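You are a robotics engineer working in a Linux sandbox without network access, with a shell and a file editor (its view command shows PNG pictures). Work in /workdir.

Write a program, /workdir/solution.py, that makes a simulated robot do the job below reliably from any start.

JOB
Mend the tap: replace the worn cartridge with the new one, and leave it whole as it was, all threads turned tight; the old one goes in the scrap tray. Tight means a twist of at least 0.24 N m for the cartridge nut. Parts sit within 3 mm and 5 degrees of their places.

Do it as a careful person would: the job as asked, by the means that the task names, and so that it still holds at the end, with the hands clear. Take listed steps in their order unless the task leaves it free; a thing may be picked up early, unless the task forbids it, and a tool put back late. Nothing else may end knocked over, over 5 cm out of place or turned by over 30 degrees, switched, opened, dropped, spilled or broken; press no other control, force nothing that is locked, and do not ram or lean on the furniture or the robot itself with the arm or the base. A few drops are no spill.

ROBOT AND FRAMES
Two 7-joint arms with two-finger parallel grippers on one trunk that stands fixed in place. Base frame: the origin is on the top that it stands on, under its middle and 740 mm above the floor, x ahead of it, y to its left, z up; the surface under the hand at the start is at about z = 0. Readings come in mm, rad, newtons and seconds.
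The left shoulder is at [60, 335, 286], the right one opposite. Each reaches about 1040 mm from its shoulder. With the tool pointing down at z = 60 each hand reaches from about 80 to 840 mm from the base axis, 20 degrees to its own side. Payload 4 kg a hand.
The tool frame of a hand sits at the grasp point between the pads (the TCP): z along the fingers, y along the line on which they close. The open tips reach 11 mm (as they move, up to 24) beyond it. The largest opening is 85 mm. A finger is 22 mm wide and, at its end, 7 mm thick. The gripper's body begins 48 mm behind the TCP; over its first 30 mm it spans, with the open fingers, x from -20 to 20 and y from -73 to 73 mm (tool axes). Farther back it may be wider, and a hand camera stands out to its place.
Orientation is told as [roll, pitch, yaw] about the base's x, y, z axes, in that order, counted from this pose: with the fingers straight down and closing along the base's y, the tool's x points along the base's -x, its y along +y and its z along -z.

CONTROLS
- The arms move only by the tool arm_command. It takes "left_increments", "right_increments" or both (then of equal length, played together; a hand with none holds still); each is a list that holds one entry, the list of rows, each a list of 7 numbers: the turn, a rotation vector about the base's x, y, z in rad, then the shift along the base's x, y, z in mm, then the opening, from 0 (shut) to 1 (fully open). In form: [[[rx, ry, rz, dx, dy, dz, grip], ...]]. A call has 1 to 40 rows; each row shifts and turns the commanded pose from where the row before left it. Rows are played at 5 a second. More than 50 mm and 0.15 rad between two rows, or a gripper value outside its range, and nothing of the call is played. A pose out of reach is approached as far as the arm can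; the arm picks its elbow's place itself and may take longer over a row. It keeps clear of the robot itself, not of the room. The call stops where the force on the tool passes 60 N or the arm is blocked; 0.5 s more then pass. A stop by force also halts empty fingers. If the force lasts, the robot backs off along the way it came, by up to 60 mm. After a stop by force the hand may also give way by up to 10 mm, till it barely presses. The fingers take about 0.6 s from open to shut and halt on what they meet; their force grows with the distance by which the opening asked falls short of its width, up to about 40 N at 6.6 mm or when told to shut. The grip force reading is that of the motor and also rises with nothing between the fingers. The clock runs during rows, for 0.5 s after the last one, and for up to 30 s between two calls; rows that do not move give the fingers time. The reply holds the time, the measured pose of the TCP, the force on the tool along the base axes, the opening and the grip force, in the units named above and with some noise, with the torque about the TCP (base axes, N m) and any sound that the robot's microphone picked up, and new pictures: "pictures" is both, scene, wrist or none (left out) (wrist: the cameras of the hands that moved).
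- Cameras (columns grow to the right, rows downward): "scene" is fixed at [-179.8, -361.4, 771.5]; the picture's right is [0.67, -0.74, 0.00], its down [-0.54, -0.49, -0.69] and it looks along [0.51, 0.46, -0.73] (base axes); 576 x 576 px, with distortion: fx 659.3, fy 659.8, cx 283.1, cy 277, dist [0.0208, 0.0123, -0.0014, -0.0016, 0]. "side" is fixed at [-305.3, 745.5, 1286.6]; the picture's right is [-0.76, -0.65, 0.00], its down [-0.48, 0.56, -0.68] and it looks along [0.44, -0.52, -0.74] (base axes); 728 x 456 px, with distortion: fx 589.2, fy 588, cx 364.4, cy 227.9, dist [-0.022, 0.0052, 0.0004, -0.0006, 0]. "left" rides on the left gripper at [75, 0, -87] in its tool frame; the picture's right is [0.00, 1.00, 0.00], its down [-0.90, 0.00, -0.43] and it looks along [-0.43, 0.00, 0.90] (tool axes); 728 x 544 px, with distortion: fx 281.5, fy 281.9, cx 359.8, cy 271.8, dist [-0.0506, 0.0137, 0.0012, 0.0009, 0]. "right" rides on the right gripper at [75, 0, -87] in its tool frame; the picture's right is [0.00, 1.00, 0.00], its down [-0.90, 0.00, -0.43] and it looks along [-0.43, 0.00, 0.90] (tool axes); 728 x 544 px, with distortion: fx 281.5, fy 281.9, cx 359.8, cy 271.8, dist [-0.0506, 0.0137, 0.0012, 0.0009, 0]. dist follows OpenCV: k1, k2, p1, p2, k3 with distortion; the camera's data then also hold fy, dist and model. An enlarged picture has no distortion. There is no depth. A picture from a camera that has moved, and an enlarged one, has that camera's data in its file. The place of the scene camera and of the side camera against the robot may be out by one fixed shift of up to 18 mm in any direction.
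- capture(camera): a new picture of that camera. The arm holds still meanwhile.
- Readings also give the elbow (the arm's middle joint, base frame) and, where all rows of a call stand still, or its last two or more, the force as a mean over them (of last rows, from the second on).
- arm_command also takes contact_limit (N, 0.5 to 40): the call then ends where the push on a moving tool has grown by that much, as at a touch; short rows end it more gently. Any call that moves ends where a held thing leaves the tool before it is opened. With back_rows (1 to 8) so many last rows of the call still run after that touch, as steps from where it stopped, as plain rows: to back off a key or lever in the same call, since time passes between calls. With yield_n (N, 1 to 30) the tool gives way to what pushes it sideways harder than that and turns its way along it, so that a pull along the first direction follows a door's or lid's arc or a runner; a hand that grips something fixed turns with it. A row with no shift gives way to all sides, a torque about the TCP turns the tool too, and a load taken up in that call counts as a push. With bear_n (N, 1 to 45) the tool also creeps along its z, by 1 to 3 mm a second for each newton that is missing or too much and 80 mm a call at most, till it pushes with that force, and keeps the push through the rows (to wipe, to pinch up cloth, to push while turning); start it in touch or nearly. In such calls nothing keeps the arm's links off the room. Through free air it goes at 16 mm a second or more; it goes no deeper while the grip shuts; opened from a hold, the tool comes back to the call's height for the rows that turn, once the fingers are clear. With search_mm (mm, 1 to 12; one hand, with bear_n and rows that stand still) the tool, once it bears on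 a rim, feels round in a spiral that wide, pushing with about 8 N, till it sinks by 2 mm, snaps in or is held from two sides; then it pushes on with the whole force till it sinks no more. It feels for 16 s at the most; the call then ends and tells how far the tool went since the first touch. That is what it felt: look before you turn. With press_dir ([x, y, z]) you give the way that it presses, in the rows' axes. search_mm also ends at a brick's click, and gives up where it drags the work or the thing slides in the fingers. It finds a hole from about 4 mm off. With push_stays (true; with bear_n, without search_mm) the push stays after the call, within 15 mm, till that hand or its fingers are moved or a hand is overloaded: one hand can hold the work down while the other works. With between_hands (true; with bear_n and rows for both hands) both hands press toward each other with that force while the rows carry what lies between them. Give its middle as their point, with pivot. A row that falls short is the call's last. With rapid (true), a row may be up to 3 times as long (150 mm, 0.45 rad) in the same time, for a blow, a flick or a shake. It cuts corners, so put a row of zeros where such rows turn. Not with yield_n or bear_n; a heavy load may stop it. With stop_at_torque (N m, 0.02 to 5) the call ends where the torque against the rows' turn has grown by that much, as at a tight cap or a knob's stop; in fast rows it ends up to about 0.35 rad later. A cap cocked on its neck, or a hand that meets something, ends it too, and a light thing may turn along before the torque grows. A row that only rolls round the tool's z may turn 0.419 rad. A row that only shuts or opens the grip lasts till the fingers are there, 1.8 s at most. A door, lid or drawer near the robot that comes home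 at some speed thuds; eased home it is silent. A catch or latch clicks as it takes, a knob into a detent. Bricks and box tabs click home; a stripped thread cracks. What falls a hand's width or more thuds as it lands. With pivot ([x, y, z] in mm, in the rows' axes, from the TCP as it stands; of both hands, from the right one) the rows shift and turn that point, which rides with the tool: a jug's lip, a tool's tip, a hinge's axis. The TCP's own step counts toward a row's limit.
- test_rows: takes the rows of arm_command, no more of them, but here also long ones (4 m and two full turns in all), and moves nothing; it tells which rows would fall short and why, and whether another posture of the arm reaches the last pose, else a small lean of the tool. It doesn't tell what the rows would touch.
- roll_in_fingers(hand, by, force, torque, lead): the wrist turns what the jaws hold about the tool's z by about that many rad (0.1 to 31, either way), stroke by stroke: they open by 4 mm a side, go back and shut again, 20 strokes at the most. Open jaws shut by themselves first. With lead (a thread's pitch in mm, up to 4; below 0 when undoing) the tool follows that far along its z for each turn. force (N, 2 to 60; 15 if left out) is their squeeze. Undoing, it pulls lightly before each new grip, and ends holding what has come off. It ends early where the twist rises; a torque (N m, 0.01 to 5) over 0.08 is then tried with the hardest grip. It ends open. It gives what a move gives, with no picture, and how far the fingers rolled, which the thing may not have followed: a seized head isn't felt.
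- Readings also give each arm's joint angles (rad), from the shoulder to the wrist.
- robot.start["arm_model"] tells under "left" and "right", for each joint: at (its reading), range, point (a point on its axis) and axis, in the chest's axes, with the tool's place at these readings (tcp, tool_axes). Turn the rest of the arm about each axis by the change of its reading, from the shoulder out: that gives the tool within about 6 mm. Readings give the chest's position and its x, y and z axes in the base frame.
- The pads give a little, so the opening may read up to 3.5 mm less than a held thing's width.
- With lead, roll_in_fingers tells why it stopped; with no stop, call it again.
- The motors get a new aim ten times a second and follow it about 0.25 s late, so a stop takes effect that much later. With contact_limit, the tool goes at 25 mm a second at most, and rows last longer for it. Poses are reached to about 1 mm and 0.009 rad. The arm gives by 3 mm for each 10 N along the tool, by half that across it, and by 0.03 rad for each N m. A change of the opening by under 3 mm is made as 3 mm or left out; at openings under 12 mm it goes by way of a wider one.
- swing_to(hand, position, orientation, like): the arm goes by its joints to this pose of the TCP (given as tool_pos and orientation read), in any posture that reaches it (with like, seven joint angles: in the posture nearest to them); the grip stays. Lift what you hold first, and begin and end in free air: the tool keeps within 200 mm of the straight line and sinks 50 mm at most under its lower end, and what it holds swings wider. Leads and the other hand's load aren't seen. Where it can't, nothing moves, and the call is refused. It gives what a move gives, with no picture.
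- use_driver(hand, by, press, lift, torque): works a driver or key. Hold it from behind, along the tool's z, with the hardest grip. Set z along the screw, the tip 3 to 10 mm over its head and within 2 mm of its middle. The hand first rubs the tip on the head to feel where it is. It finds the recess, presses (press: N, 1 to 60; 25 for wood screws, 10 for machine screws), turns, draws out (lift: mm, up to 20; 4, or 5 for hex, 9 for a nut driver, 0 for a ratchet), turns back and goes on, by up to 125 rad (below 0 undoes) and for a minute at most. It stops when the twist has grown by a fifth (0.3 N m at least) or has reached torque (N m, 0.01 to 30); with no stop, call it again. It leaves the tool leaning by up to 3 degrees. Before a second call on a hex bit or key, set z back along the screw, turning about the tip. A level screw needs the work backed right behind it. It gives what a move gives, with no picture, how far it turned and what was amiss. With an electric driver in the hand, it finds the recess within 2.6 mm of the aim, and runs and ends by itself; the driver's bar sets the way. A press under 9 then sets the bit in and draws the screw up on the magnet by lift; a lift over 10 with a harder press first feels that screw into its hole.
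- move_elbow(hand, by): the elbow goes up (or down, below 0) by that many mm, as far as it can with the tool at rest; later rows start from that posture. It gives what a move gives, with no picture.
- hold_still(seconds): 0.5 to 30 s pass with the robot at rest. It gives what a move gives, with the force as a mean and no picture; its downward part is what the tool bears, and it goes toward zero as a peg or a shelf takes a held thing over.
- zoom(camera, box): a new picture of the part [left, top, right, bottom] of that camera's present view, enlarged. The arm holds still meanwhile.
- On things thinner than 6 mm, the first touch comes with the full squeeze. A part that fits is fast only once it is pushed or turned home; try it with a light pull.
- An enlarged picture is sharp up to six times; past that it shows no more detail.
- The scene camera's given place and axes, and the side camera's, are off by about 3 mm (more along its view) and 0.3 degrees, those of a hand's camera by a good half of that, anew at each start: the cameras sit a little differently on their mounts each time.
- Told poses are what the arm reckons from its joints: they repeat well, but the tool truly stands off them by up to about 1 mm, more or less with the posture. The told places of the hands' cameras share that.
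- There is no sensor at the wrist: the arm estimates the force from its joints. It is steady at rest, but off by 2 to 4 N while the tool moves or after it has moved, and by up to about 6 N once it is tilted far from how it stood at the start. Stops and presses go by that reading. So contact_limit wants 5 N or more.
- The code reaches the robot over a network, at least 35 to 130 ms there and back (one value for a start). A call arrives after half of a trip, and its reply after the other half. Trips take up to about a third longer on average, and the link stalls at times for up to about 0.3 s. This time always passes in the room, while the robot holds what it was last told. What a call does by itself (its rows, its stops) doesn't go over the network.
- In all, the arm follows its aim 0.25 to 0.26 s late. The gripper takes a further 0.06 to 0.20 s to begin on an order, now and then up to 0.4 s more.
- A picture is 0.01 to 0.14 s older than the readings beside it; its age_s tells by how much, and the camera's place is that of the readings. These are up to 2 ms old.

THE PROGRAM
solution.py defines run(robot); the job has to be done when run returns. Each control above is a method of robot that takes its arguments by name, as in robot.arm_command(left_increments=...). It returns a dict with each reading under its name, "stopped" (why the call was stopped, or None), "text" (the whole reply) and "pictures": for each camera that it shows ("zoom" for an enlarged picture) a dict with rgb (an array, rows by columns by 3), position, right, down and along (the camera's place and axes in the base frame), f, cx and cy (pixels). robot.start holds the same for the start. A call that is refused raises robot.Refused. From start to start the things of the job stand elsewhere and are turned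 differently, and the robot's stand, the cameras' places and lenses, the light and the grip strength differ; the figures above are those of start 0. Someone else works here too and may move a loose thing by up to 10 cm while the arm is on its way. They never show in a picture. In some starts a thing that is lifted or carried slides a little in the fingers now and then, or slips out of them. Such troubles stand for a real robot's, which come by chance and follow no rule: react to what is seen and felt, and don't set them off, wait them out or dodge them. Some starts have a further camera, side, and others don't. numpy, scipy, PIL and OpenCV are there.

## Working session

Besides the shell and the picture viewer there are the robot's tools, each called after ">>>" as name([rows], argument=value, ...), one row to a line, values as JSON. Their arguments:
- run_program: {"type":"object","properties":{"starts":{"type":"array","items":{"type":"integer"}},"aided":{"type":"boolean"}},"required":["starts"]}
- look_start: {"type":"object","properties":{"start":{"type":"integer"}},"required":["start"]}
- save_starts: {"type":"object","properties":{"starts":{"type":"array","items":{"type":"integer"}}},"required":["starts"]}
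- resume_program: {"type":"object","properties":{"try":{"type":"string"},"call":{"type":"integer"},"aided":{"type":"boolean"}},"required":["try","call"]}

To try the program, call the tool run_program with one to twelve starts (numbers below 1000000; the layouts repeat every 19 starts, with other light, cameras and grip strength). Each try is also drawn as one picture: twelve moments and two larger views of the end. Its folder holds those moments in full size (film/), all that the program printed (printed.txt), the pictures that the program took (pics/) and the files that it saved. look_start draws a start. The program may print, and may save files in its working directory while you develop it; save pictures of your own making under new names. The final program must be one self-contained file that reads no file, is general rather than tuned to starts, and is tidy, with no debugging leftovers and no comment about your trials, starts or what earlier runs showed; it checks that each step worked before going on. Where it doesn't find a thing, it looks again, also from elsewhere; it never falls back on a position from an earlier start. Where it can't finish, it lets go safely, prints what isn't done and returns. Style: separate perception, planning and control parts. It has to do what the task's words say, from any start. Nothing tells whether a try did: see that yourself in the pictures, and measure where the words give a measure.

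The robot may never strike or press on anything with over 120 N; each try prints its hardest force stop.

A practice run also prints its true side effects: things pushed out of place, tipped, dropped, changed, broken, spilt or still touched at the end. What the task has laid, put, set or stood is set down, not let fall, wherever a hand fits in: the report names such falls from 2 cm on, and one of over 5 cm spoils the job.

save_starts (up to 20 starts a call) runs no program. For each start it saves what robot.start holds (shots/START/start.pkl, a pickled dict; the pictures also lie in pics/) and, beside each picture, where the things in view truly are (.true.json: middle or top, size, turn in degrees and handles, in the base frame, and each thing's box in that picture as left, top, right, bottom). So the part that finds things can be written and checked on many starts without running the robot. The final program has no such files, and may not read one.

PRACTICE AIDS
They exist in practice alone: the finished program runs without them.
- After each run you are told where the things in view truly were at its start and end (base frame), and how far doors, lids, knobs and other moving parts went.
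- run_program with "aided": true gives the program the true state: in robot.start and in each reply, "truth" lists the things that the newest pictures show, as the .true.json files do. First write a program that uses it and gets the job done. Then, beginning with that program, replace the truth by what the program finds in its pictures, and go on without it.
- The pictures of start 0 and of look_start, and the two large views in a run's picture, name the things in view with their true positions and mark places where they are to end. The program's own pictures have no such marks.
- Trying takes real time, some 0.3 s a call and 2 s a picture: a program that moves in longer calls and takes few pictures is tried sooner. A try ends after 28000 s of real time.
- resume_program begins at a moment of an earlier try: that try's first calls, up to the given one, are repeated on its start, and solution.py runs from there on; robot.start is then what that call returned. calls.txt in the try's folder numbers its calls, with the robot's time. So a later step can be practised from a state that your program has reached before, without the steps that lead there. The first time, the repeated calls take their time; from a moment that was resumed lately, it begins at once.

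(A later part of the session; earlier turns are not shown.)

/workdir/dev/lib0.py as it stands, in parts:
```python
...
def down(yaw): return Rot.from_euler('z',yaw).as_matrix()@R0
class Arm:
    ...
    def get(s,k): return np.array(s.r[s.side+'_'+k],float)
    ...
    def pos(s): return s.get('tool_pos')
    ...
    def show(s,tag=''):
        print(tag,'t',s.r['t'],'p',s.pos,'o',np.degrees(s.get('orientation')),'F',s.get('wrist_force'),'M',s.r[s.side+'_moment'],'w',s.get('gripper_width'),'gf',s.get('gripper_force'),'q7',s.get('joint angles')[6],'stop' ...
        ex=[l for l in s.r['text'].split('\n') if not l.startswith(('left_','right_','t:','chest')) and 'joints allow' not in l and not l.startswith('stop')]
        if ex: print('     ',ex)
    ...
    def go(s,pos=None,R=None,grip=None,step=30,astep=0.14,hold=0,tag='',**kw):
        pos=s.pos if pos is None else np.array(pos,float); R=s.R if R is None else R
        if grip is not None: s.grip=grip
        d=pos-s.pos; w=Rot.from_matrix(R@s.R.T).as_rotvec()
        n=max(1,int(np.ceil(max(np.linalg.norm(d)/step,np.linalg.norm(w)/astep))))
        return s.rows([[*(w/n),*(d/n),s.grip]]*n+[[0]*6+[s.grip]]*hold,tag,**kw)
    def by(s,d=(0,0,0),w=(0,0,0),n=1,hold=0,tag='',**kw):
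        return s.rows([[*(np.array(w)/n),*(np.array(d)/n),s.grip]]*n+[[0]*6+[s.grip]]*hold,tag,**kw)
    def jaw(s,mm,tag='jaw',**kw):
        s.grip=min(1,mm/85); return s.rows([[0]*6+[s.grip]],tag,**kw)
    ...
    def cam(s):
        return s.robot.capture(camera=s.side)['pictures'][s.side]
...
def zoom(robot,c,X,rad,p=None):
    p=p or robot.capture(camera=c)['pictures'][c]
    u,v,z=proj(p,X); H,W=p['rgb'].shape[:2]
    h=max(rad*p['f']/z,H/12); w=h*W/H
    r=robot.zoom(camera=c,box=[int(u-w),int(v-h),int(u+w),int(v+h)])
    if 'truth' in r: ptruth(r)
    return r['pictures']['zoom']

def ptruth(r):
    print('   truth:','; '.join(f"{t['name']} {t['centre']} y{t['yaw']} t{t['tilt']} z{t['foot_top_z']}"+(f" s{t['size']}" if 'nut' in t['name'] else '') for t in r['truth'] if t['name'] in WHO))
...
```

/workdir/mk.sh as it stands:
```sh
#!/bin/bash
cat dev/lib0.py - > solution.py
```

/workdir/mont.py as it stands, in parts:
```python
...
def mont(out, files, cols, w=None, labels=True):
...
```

View /workdir/m.png

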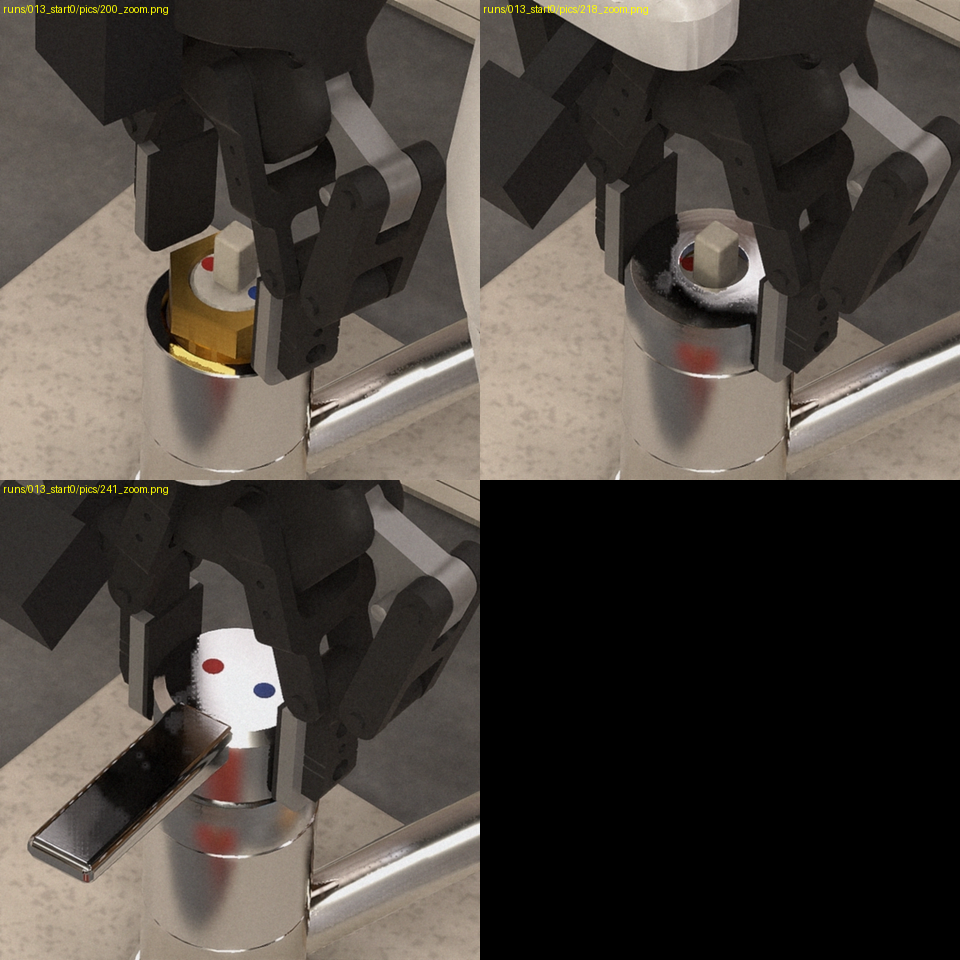

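```bash
cd /workdir; ./mk.sh <<'E'
WHO=['tap lever']
def run(robot):
    a=Arm(robot,'right'); l=Arm(robot,'left'); S=robot.start['pictures']
    l.go([250,450,420],down(-0.5))
    out=[]
    T=np.array([320,20,176.])
    for yaw in [0,-1.2,-2.4,-3.6,-4.8]:
        for h,off in [(230,0),(320,0),(260,60)]:
            R=down(yaw)
            a.go(np.array([320,20,h])-R[:,0]*off,R)
            p=a.cam()
            z=zoom(robot,'right',T,35,p)
            out.append(dict(pos=a.pos,R=a.R,wide=p,zoom=z,q=a.get('joint angles'),elbow=a.get('elbow')))
    pickle.dump(out,open('calib0.pkl','wb'))
    for c in ['scene','side']:
        zoom(robot,c,a.pos+[0,0,80],150,S[c])
    print(robot.test_rows(right_increments=[[[0,0,0,-300,-180,-150,1],[0,0,0,-300,400,0,1]]]))
E
```

```text
(no output)
```

>>> run_program(starts=[0], aided=true)

```text
start 0: the program crashed; ended at 33 s after 47 calls; force stops 0; side effects: none; picture: runs/014_start0/film.png
truly, at the start (base frame, mm): new cartridge middle [424.0, -115.0, 34.0], turned 140.0 degrees; dome cover middle [320.0, 20.0, 134.0], turned -90.0 degrees; tap lever middle [289.0, 20.0, 160.0], turned -90.0 degrees; scrap top [146.0, -55.0, 4.0], turned -48.0 degrees; leaflet middle [658.0, 216.0, 133.0], turned -86.0 degrees
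truly, at the end (base frame, mm): new cartridge middle [424.0, -115.0, 34.0], turned 140.0 degrees; dome cover middle [320.0, 20.0, 134.0], turned -90.0 degrees; tap lever middle [289.0, 20.0, 160.0], turned -90.0 degrees; scrap top [146.0, -55.0, 4.0], turned -48.0 degrees; scrap tray middle [146.0, -55.0, 15.0], turned -48.0 degrees; leaflet middle [658.0, 216.0, 133.0], turned -86.0 degrees
9.0, 20.0, 160.0] y-90.0 t0 z[144.0, 176.0]
 t 18.3 p [319.6  19.6 229.2] o [   0.11    0.23 -137.28] F [-0.3  0.5 -0.9] M [-0.04, 0.18, 0.04] w 85.3 gf 0.0 q7 -0.199 stop 
   truth: tap lever [289.0, 20.0, 160.0] y-90.0 t0 z[144.0, 176.0]
 t 20.0 p [319.3  20.3 320.7] o [   0.      0.11 -137.62] F [-0.1  1.8 -1.6] M [-0.41, 0.15, 0.05] w 85.3 gf 0.1 q7 -0.202 stop 
   truth: tap lever [289.0, 20.0, 160.0] y-90.0 t0 z[144.0, 176.0]
 t 21.4 p [275.7 -21.2 259.1] o [   0.      0.   -137.62] F [ 1.1  0.  -1.5] M [0.02, 0.35, -0.06] w 85.3 gf 0.0 q7 -0.234 stop 
   truth: tap lever [289.0, 20.0, 160.0] y-90.0 t0 z[144.0, 176.0]
 t 24.1 p [320.6  21.6 230.6] o [ -0.11  -0.17 154.01] F [-0.3  0.3 -1.1] M [-0.17, 0.17, 0.11] w 85.3 gf 0.0 q7 -1.304 stop 
   truth: tap lever [289.0, 20.0, 160.0] y-90.0 t0 z[144.0, 176.0]
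 t 25.6 p [320.2  19.  320.4] o [ -0.29  -0.23 153.61] F [-0.4  0.6 -0.6] M [-0.07, 0.06, 0.02] w 85.3 gf 0.0 q7 -1.326 stop 
   truth: tap lever [289.0, 20.0, 160.0] y-90.0 t0 z[144.0, 176.0]
 t 27.0 p [265.2  46.7 260.2] o [  0.17   0.17 153.61] F [-0.7  0.1  0.1] M [-0.14, 0.11, 0.04] w 85.3 gf 0.0 q7 -1.482 stop 
   truth: tap lever [289.0, 20.0, 160.0] y-90.0 t0 z[144.0, 176.0]
 t 29.7 p [321.1  20.  228.9] o [ 0.17 -0.11 85.08] F [-0.5  0.5 -1.3] M [0.04, 0.06, 0.09] w 85.3 gf 0.0 q7 -2.402 stop 
   truth: tap lever [289.0, 20.0, 160.0] y-90.0 t0 z[144.0, 176.0]
 t 31.4 p [319.1  19.7 320.6] o [-0.34  0.11 84.8 ] F [-0.9  1.5 -0.9] M [-0.32, -0.05, 0.11] w 85.3 gf 0.1 q7 -2.461 stop 
   truth: tap lever [289.0, 20.0, 160.0] y-90.0 t0 z[144.0, 176.0]
 t 32.9 p [325.6  80.5 259.6] o [ 0.17  0.11 85.31] F [-0.5  0.9 -1.1] M [-0.11, -0.05, 0.03] w 85.3 gf 0.1 q7 -2.475 stop 
   truth: tap lever [289.0, 20.0, 160.0] y-90.0 t0 z[144.0, 176.0]
Traceback (most recent call last):
  File "solution.py", line 68, in run
    zoom(robot,c,a.pos+[0,0,80],150,S[c])
    ~~~~^^^^^^^^^^^^^^^^^^^^^^^^^^^^^^^^^
  File "solution.py", line 46, in zoom
    r=robot.zoom(camera=c,box=[int(u-w),int(v-h),int(u+w),int(v+h)])
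Refused: -12 is not a number from 0 to 576
```

```bash
cd /workdir; ls runs/014_start0; cat > dev/cal.py <<'E'
import pickle,numpy as np,cv2,sys
from scipy.optimize import least_squares
from scipy.spatial.transform import Rotation as Rot
np.set_printoptions(precision=3,suppress=True,linewidth=200)
D=pickle.load(open(sys.argv[1],'rb'))
def dots(rgb):
    f=cv2.GaussianBlur(rgb.astype(np.float32),(0,0),1); out=[]
    for s in [(f[...,0]-np.maximum(f[...,1],f[...,2]))/(f.sum(2)+30),(f[...,2]-f[...,0])/(f.sum(2)+30)]:
        H,W=s.shape; m=np.zeros_like(s); m[H//4:3*H//4,W//4:3*W//4]=1
        s=s*m; sm=cv2.GaussianBlur(s,(0,0),5); y,x=np.unravel_index(sm.argmax(),sm.shape)
        n,l=cv2.connectedComponents((s>0.55*sm[y,x]).astype(np.uint8))
        ys,xs=np.nonzero(l==l[y,x]); out.append((xs.mean(),ys.mean(),len(xs)))
    return np.array(out)
obs=[dots(d['zoom']['rgb']) for d in D]
def cam(d,x):
    p=d['zoom']; A=np.array([p['right'],p['down'],p['along']]).T
    Rt=d['R']; return p['position']+Rt@x[:3], Rt@Rot.from_rotvec(x[3:6]).as_matrix()@Rt.T@A
def res(x,idx,prior=True):
    r=[]
    for i in idx:
        d=D[i];o=obs[i];c,A=cam(d,x);p=d['zoom']
        for k in range(2):
            q=(x[6+3*k:9+3*k]-c)@A
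            r+= [(p['cx']+p['f']*q[0]/q[2]-o[k,0])*q[2]/p['f'],(p['cy']+p['f']*q[1]/q[2]-o[k,1])*q[2]/p['f']]
    r=np.array(r)/0.15
    if prior: r=np.r_[r,x[:3]/2,x[3:6]/0.004]
    return r
x0=np.r_[np.zeros(6),320,28,176,320,12,176]
print(res(x0,range(15),False).reshape(-1,4)*.15)
for idx in [range(15),[0,1,6,7],[0,6,12],[3,9],[0,1,2]]:
    s=least_squares(res,x0,args=(list(idx),)); x=s.x
    print(idx,x[:3],np.degrees(x[3:6]),x[6:9],x[9:12],np.linalg.norm(x[6:9]-x[9:12]))
    if len(idx)==15: print(res(x,idx,False).reshape(-1,4)*.15)
for d in D[::4]:
    p=d['wide']; print(d['R'].T@(p['position']-d['pos']), d['R'].T@p['along'], d['R'].T@p['right'], p['position']-d['zoom']['position'], d['zoom']['f'],d['zoom']['cx'],d['zoom']['cy'])
print([2*np.sqrt(o[:,2]/np.pi)*np.linalg.norm(d['zoom']['position']-[320,20,176])/d['zoom']['f'] for o,d in zip(obs,D)][1::3])
E
python3 dev/cal.py $(ls runs/014_start0/calib0.pkl calib0.pkl 2>/dev/null | head -1)
```

```text
calib0.pkl
calls.txt
film
film.png
pics
printed.txt
solution.py
[[ 0.641  4.215 -0.151  4.198]
 [ 0.499  3.126 -0.027  3.079]
 [ 0.712  0.907 -0.153  0.915]
 [ 0.228  4.603 -0.057  5.235]
 [ 0.432  3.366  0.232  3.811]
 [ 0.306  1.292 -0.025  1.99 ]
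 [ 0.451  4.848  1.025  5.359]
 [ 0.639  3.883  0.998  4.198]
 [ 0.365  1.743  0.969  2.238]
 [ 0.832  4.967  1.543  4.703]
 [ 1.283  3.883  1.751  3.698]
 [ 0.938  1.53   1.697  1.218]
 [ 1.066  4.579  0.997  3.911]
 [ 1.386  3.016  1.334  2.517]
 [ 1.333  1.303  1.252  0.504]]
range(0, 15) [-0.215  0.349 -0.049] [-0.133 -0.088  0.023] [320.466  28.484 166.578] [320.472  12.459 166.56 ] 16.02437319976323
[[ 0.083 -0.046  0.086 -0.044]
 [-0.197  0.138 -0.196  0.106]
 [ 0.031  0.038 -0.054  0.06 ]
 [ 0.022  0.097  0.027  0.074]
 [ 0.049 -0.086  0.046 -0.103]
 [-0.011  0.026 -0.063 -0.025]
 [ 0.057 -0.077  0.083 -0.063]
 [-0.07   0.032 -0.069 -0.003]
 [-0.087  0.008 -0.02  -0.046]
 [-0.126  0.004 -0.111  0.014]
 [ 0.081  0.155  0.091  0.166]
 [-0.052 -0.171  0.029 -0.137]
 [-0.069 -0.012 -0.083  0.045]
 [ 0.156 -0.19   0.141 -0.179]
 [ 0.129  0.089  0.1    0.13 ]]
[0, 1, 6, 7] [-0.654  0.695 -0.098] [-0.005 -0.064 -0.014] [320.405  28.453 167.492] [320.43   12.514 167.506] 15.938596515152339
[0, 6, 12] [-0.448  0.606 -0.072] [-0.031 -0.008 -0.009] [320.403  28.441 166.66 ] [320.417  12.43  166.596] 16.011698390540374
[3, 9] [ 0.002  0.542 -0.002] [-0.02   0.001 -0.009] [320.365  28.528 165.317] [320.393  12.383 165.299] 16.144277836579924
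[0, 1, 2] [ 0.     0.013 -0.001] [ 0.038 -0.156  0.015] [320.398  27.602 166.71 ] [320.39   11.621 166.806] 15.981118939702672
[ 75.1    -0.176 -88.1  ] [-0.43   0.001  0.903] [-0.001  1.    -0.002] [ 0.   0.2 -0.1] 1235.0 372.3 219.9
[ 75.301  -0.444 -87.48 ] [-0.431 -0.001  0.903] [0.001 1.    0.002] [-0.1  0.  -0.1] 1667.8 368.9 496.8
[ 75.319   0.087 -88.3  ] [-0.429 -0.001  0.903] [-0.     1.     0.001] [-0.2  0.  -0.2] 1215.8 370.3 731.8
[ 74.989   0.122 -87.95 ] [-0.43   0.     0.903] [0.002 1.    0.   ] [-0.1  0.   0. ] 1234.0 361.1 219.8
[array([5.878, 5.661]), array([6.016, 5.504]), array([5.918, 5.491]), array([5.746, 5.601]), array([5.684, 5.741])]
```

```bash
cd /workdir; python3 - <<'E'
import pickle,numpy as np
from scipy.spatial.transform import Rotation as Rot
np.set_printoptions(precision=4,suppress=True,linewidth=200)
for i in range(0,19,2):
    s=pickle.load(open(f'shots/{i}/start.pkl','rb'))
    for h in ['left','right']:
        R=Rot.from_euler('xyz',s[h+'_orientation']).as_matrix()@np.diag([-1,1,-1]); p=s['pictures'][h]
        print(i,h,(R.T@(p['position']-np.array(s[h+'_tool_pos']))).round(1),R.T@p['along'],R.T@p['right'],p['f'],p['cx'],p['cy'],p['dist'][:2],p['rgb'].shape)
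E
cat > dev/tools.py <<'E'
import json,glob,pickle,numpy as np,cv2
from PIL import Image
np.set_printoptions(precision=2,suppress=True,linewidth=200)
def load(png):
    d=json.load(open(png[:-4]+'.json')); d={k:(np.array(v,float) if isinstance(v,list) else v) for k,v in d.items()}
    d['rgb']=np.array(Image.open(png).convert('RGB')); return d
def proj(p,X):
    d=np.asarray(X,float)-p['position']; z=d@p['along']
    x,y=(d@p['right'])/z,(d@p['down'])/z
    k=p.get('dist',[0]*5); r2=x*x+y*y; g=1+k[0]*r2+k[1]*r2*r2
    return np.stack([p['cx']+p['f']*(x*g+2*k[2]*x*y+k[3]*(r2+2*x*x)), p['cy']+p.get('fy',p['f'])*(y*g+k[2]*(r2+2*y*y)+2*k[3]*x*y)],-1)
def ortho(p,o,ex,ey,xr,yr,res):
    xs=np.arange(xr[0],xr[1],res); ys=np.arange(yr[1],yr[0],-res)
    X=np.array(o,float)+xs[None,:,None]*np.array(ex,float)+ys[:,None,None]*np.array(ey,float)
    uv=proj(p,X).astype(np.float32); return cv2.remap(p['rgb'],uv[...,0],uv[...,1],cv2.INTER_CUBIC)
def grid(im,xr,yr,res,step):
    im=im.copy(); ov=im.copy()
    for x in range(int(np.ceil(xr[0]/step)*step),int(xr[1]),step):
        u=int(round((x-xr[0])/res)); cv2.line(ov,(u,0),(u,im.shape[0]),(0,255,0),1); cv2.putText(im,str(x),(u+1,10),0,0.35,(0,255,255))
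    for y in range(int(np.ceil(yr[0]/step)*step),int(yr[1]),step):
        v=int(round((yr[1]-y)/res)); cv2.line(ov,(0,v),(im.shape[1],v),(0,255,0),1); cv2.putText(im,str(y),(0,v-1),0,0.35,(0,255,255))
    return cv2.addWeighted(im,0.75,ov,0.25,0)
E
cat > /tmp/a.py <<'E'
import sys; sys.path[:0]=['/workdir/dev','/workdir']
from tools import *; from mont import mont
D=pickle.load(open('runs/014_start0/calib0.pkl','rb'))
ims=[]
xr,yr=(-120,220),(-300,130)
for i,z in [(1,40),(7,40),(13,40)]:
    ims.append(grid(ortho(D[i]['wide'],[320.4,20.4,z],[1,0,0],[0,1,0],xr,yr,.55),xr,yr,.55,20))
mont('m.png',ims,3)
E
python3 /tmp/a.py
```

```text
0 left [ 75.8   0.6 -87.1] [-0.4306  0.0018  0.9026] [ 0.0005  1.     -0.0017] 281.5 359.8 271.8 [-0.0506  0.0137] (544, 728, 3)
0 right [ 75.4  -0.  -87.8] [-0.4307 -0.0006  0.9025] [-0.0004  1.      0.0006] 281.5 359.8 271.8 [-0.0506  0.0137] (544, 728, 3)
2 left [ 75.2   0.6 -87. ] [-0.4317 -0.0002  0.902 ] [0.0011 1.     0.0007] 281.5 359.8 271.8 [-0.0506  0.0137] (544, 728, 3)
2 right [ 75.2  -0.1 -87.5] [-0.4311 -0.0005  0.9023] [0.0001 1.     0.0007] 281.5 359.8 271.8 [-0.0506  0.0137] (544, 728, 3)
4 left [ 74.9  -1.1 -87.1] [-0.4314  0.      0.9021] [0.001  1.     0.0004] 281.5 359.8 271.8 [-0.0506  0.0137] (544, 728, 3)
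4 right [ 75.    0.1 -87.8] [-0.4317 -0.0013  0.9021] [0.0005 1.     0.0017] 281.5 359.8 271.8 [-0.0506  0.0137] (544, 728, 3)
6 left [ 74.4   0.8 -87.3] [-0.429   0.0005  0.9033] [0.0013 1.     0.0001] 281.5 359.8 271.8 [-0.0506  0.0137] (544, 728, 3)
6 right [ 75.1   0.2 -87.7] [-0.4299  0.0003  0.9029] [-0.0004  1.     -0.0005] 281.5 359.8 271.8 [-0.0506  0.0137] (544, 728, 3)
8 left [ 75.9   0.3 -87.1] [-0.4304  0.0001  0.9027] [-0.001   1.     -0.0006] 281.5 359.8 271.8 [-0.0506  0.0137] (544, 728, 3)
8 right [ 75.1   0.1 -87.8] [-0.4296  0.0006  0.9031] [ 0.0003  1.     -0.0005] 281.5 359.8 271.8 [-0.0506  0.0137] (544, 728, 3)
10 left [ 74.2  -0.5 -87.3] [-0.4328 -0.0003  0.9015] [-0.0005  1.      0.    ] 281.5 359.8 271.8 [-0.0506  0.0137] (544, 728, 3)
10 right [ 74.9   0.2 -88. ] [-0.4324 -0.0005  0.9017] [-0.0003  1.      0.0005] 281.5 359.8 271.8 [-0.0506  0.0137] (544, 728, 3)
12 left [ 75.3  -0.7 -86.8] [-0.4316  0.0024  0.902 ] [ 0.0028  1.     -0.0014] 281.5 359.8 271.8 [-0.0506  0.0137] (544, 728, 3)
12 right [ 74.5  -0.2 -87.9] [-0.4297  0.0016  0.903 ] [ 0.0017  1.     -0.001 ] 281.5 359.8 271.8 [-0.0506  0.0137] (544, 728, 3)
14 left [ 75.9   0.6 -87.4] [-0.4297  0.0014  0.903 ] [ 0.0001  1.     -0.0015] 281.5 359.8 271.8 [-0.0506  0.0137] (544, 728, 3)
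14 right [ 75.   -0.2 -88. ] [-0.4296  0.0003  0.903 ] [-0.0008  1.     -0.0008] 281.5 359.8 271.8 [-0.0506  0.0137] (544, 728, 3)
16 left [ 74.1   0.3 -87.1] [-0.429   0.0001  0.9033] [-0.0016  1.     -0.001 ] 281.5 359.8 271.8 [-0.0506  0.0137] (544, 728, 3)
16 right [ 75.1   0.2 -88.1] [-0.4289 -0.0001  0.9034] [-0.0008  1.     -0.0003] 281.5 359.8 271.8 [-0.0506  0.0137] (544, 728, 3)
18 left [ 75.8  -1.  -87.2] [-0.4307  0.0004  0.9025] [ 0.0007  1.     -0.0001] 281.5 359.8 271.8 [-0.0506  0.0137] (544, 728, 3)
18 right [ 75.2  -0.2 -87.8] [-0.4302  0.0005  0.9028] [ 0.0013  1.     -0.    ] 281.5 359.8 271.8 [-0.0506  0.0137] (544, 728, 3)
```

View /workdir/m.png

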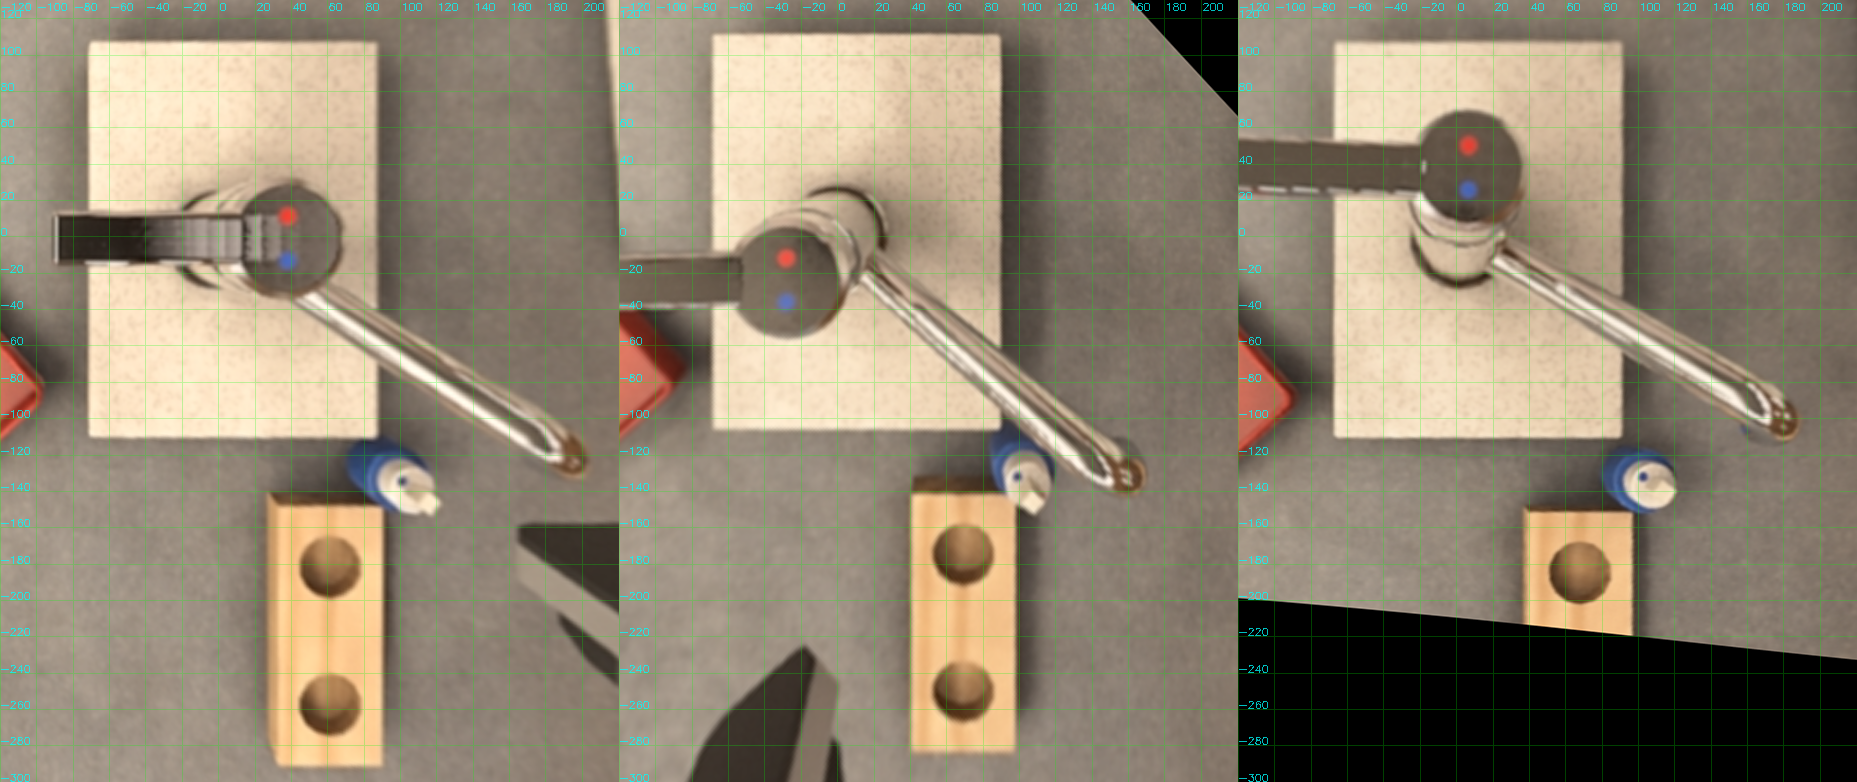

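```bash
cd /workdir; python3 - <<'E'
s=open('dev/lib0.py').read()
s=s.replace("r=robot.zoom(camera=c,box=[int(u-w),int(v-h),int(u+w),int(v+h)])","w=min(w,W/2);h=min(h,H/2);u=np.clip(u,w,W-w);v=np.clip(v,h,H-h)\n    r=robot.zoom(camera=c,box=[int(u-w),int(v-h),int(u+w),int(v+h)])")
s=s.replace("if 'truth' in r: ptruth(r)","if 'truth' in r and WHO: ptruth(r)")
open('dev/lib0.py','w').write(s)
E
./mk.sh <<'E'
WHO=[]
def run(robot):
    import io,contextlib
    a=Arm(robot,'right'); out={}
    with contextlib.redirect_stdout(io.StringIO()):
      for name,T,h,rad in [('worn',[320,20,135],200,32),('new',[424,-115,40],175,40),('nut',[330,-221,10],80,28),('lever',[280,-300,20],100,62),('dome',[250,-200,10],80,32)]:
        out[name]=[]
        for yaw in [-0.6,-2.1,-3.6,-5.0]:
            a.go([T[0],T[1],max(h,a.pos[2])],down(yaw)); a.go([T[0],T[1],h])
            p=a.cam(); z=zoom(robot,'right',T,rad,p)
            out[name].append(dict(pos=a.pos,R=a.R,wide=p,zoom=z,w=a.get('gripper_width')))
        a.by([0,0,220-h],[0,0,4.4],n=36)
      out['hand']=[]
      for w,yaw in [(85,0),(10,-1.3),(48,-2.6)]:
        a.go([330,-130,200],down(yaw)); a.jaw(w)
        for c in ['scene','side']:
            out['hand'].append(dict(pos=a.pos,R=a.R,zoom=zoom(robot,c,a.pos+[0,0,80],150),w=a.get('gripper_width')))
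      out['fixed']=[dict(zoom=zoom(robot,c,X,r)) for c in ['scene','side'] for X,r in [([380,-40,70],130),([390,-200,10],90),([146,-55,15],90),([280,-300,15],70)]]
    pickle.dump(out,open('parts0.pkl','wb'))
    a.show()
    r=robot.test_rows(right_increments=[[[0,0,0,-300,-40,-100,1],[0,0,0,-30,320,0,1]]]); print(r)
    r=robot.test_rows(right_increments=[[[0,0,0,30,-40,-100,1],[0,0,3,0,0,0,1],[0,0,2,0,0,0,1]]]); print(r)
    r=robot.test_rows(right_increments=[[[0,0,0,30,-40,-100,1]]]); print(r)
E
```

```text
(no output)
```

>>> resume_program(try="008_start0", call=84, aided=true)

```text
start 0: the program ran to its end; ended at 395 s after 122 calls; force stops 0; side effects: none; picture: runs/015_start0/film.png
truly, at the start (base frame, mm): new cartridge middle [424.0, -115.0, 34.0], turned 140.0 degrees; dome cover middle [320.0, 20.0, 134.0], turned -90.0 degrees; tap lever middle [289.0, 20.0, 160.0], turned -90.0 degrees; scrap top [146.0, -55.0, 4.0], turned -48.0 degrees; leaflet middle [658.0, 216.0, 133.0], turned -86.0 degrees
truly, at the end (base frame, mm): new cartridge middle [424.0, -115.0, 34.0], turned 140.0 degrees; cartridge nut middle [330.0, -220.0, 8.0], turned -147.0 degrees; dome cover middle [250.0, -200.0, 9.0], turned -90.0 degrees; tap lever middle [270.0, -300.0, 16.0], turned -90.0 degrees; worn cartridge middle [320.0, 20.0, 121.0], turned -90.0 degrees; scrap top [146.0, -55.0, 4.0], turned -48.0 degrees; scrap tray middle [146.0, -55.0, 15.0], turned -48.0 degrees; pine offcut middle [660.0, -340.0, 10.0], turned -91.0 degrees
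t by 1.0 mm and 0.506 rad; another posture of the arm reaches the last pose)', 'right hand would fall short': 'row 3 (row 3: joint 6, 7 at its end (1 is at the shoulder); short by 1.0 mm and 0.506 rad; another posture of the arm reaches the last pose)', 'truth': [{'name': 'new cartridge', 'centre': [424.0, -115.0, 34.0], 'size': [35.0, 35.0, 68.0], 'yaw': 140.0, 'tilt': 0, 'foot_top_z': [0.0, 68.0]}, {'name': 'cartridge nut', 'centre': [330.0, -220.0, 8.0], 'size': [35.0, 39.0, 16.0], 'yaw': -147.0, 'tilt': 0, 'foot_top_z': [0.0, 17.0]}, {'name': 'dome cover', 'centre': [250.0, -200.0, 9.0], 'size': [48.0, 48.0, 18.0], 'yaw': -90.0, 'tilt': 0, 'foot_top_z': [0.0, 19.0]}, {'name': 'tap lever', 'centre': [270.0, -300.0, 16.0], 'size': [45.0, 108.0, 32.0], 'yaw': -90.0, 'tilt': 0, 'foot_top_z': [0.0, 32.0]}, {'name': 'worn cartridge', 'centre': [320.0, 20.0, 121.0], 'size': [35.0, 35.0, 68.0], 'yaw': -90.0, 'tilt': 0, 'foot_top_z': [87.0, 155.0]}, {'name': 'scrap', 'top': [146.0, -55.0, 4.0], 'size': [124.0, 94.0], 'yaw': -48.0}, {'name': 'scrap tray', 'centre': [146.0, -55.0, 15.0], 'size': [130.0, 100.0, 30.0], 'yaw': -48.0, 'tilt': 0, 'foot_top_z': [0.0, 30.0]}, {'name': 'pine offcut', 'centre': [660.0, -340.0, 10.0], 'size': [600.0, 90.0, 19.0], 'yaw': -91.0, 'tilt': 0, 'foot_top_z': [0.0, 19.0]}], 'pictures': {}}
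{'stopped': None, 'text': 'every row is in reach', 'every row is in reach': '', 'truth': [{'name': 'new cartridge', 'centre': [424.0, -115.0, 34.0], 'size': [35.0, 35.0, 68.0], 'yaw': 140.0, 'tilt': 0, 'foot_top_z': [0.0, 68.0]}, {'name': 'cartridge nut', 'centre': [330.0, -220.0, 8.0], 'size': [35.0, 39.0, 16.0], 'yaw': -147.0, 'tilt': 0, 'foot_top_z': [0.0, 17.0]}, {'name': 'dome cover', 'centre': [250.0, -200.0, 9.0], 'size': [48.0, 48.0, 18.0], 'yaw': -90.0, 'tilt': 0, 'foot_top_z': [0.0, 19.0]}, {'name': 'tap lever', 'centre': [270.0, -300.0, 16.0], 'size': [45.0, 108.0, 32.0], 'yaw': -90.0, 'tilt': 0, 'foot_top_z': [0.0, 32.0]}, {'name': 'worn cartridge', 'centre': [320.0, 20.0, 121.0], 'size': [35.0, 35.0, 68.0], 'yaw': -90.0, 'tilt': 0, 'foot_top_z': [87.0, 155.0]}, {'name': 'scrap', 'top': [146.0, -55.0, 4.0], 'size': [124.0, 94.0], 'yaw': -48.0}, {'name': 'scrap tray', 'centre': [146.0, -55.0, 15.0], 'size': [130.0, 100.0, 30.0], 'yaw': -48.0, 'tilt': 0, 'foot_top_z': [0.0, 30.0]}, {'name': 'pine offcut', 'centre': [660.0, -340.0, 10.0], 'size': [600.0, 90.0, 19.0], 'yaw': -91.0, 'tilt': 0, 'foot_top_z': [0.0, 19.0]}], 'pictures': {}}
```

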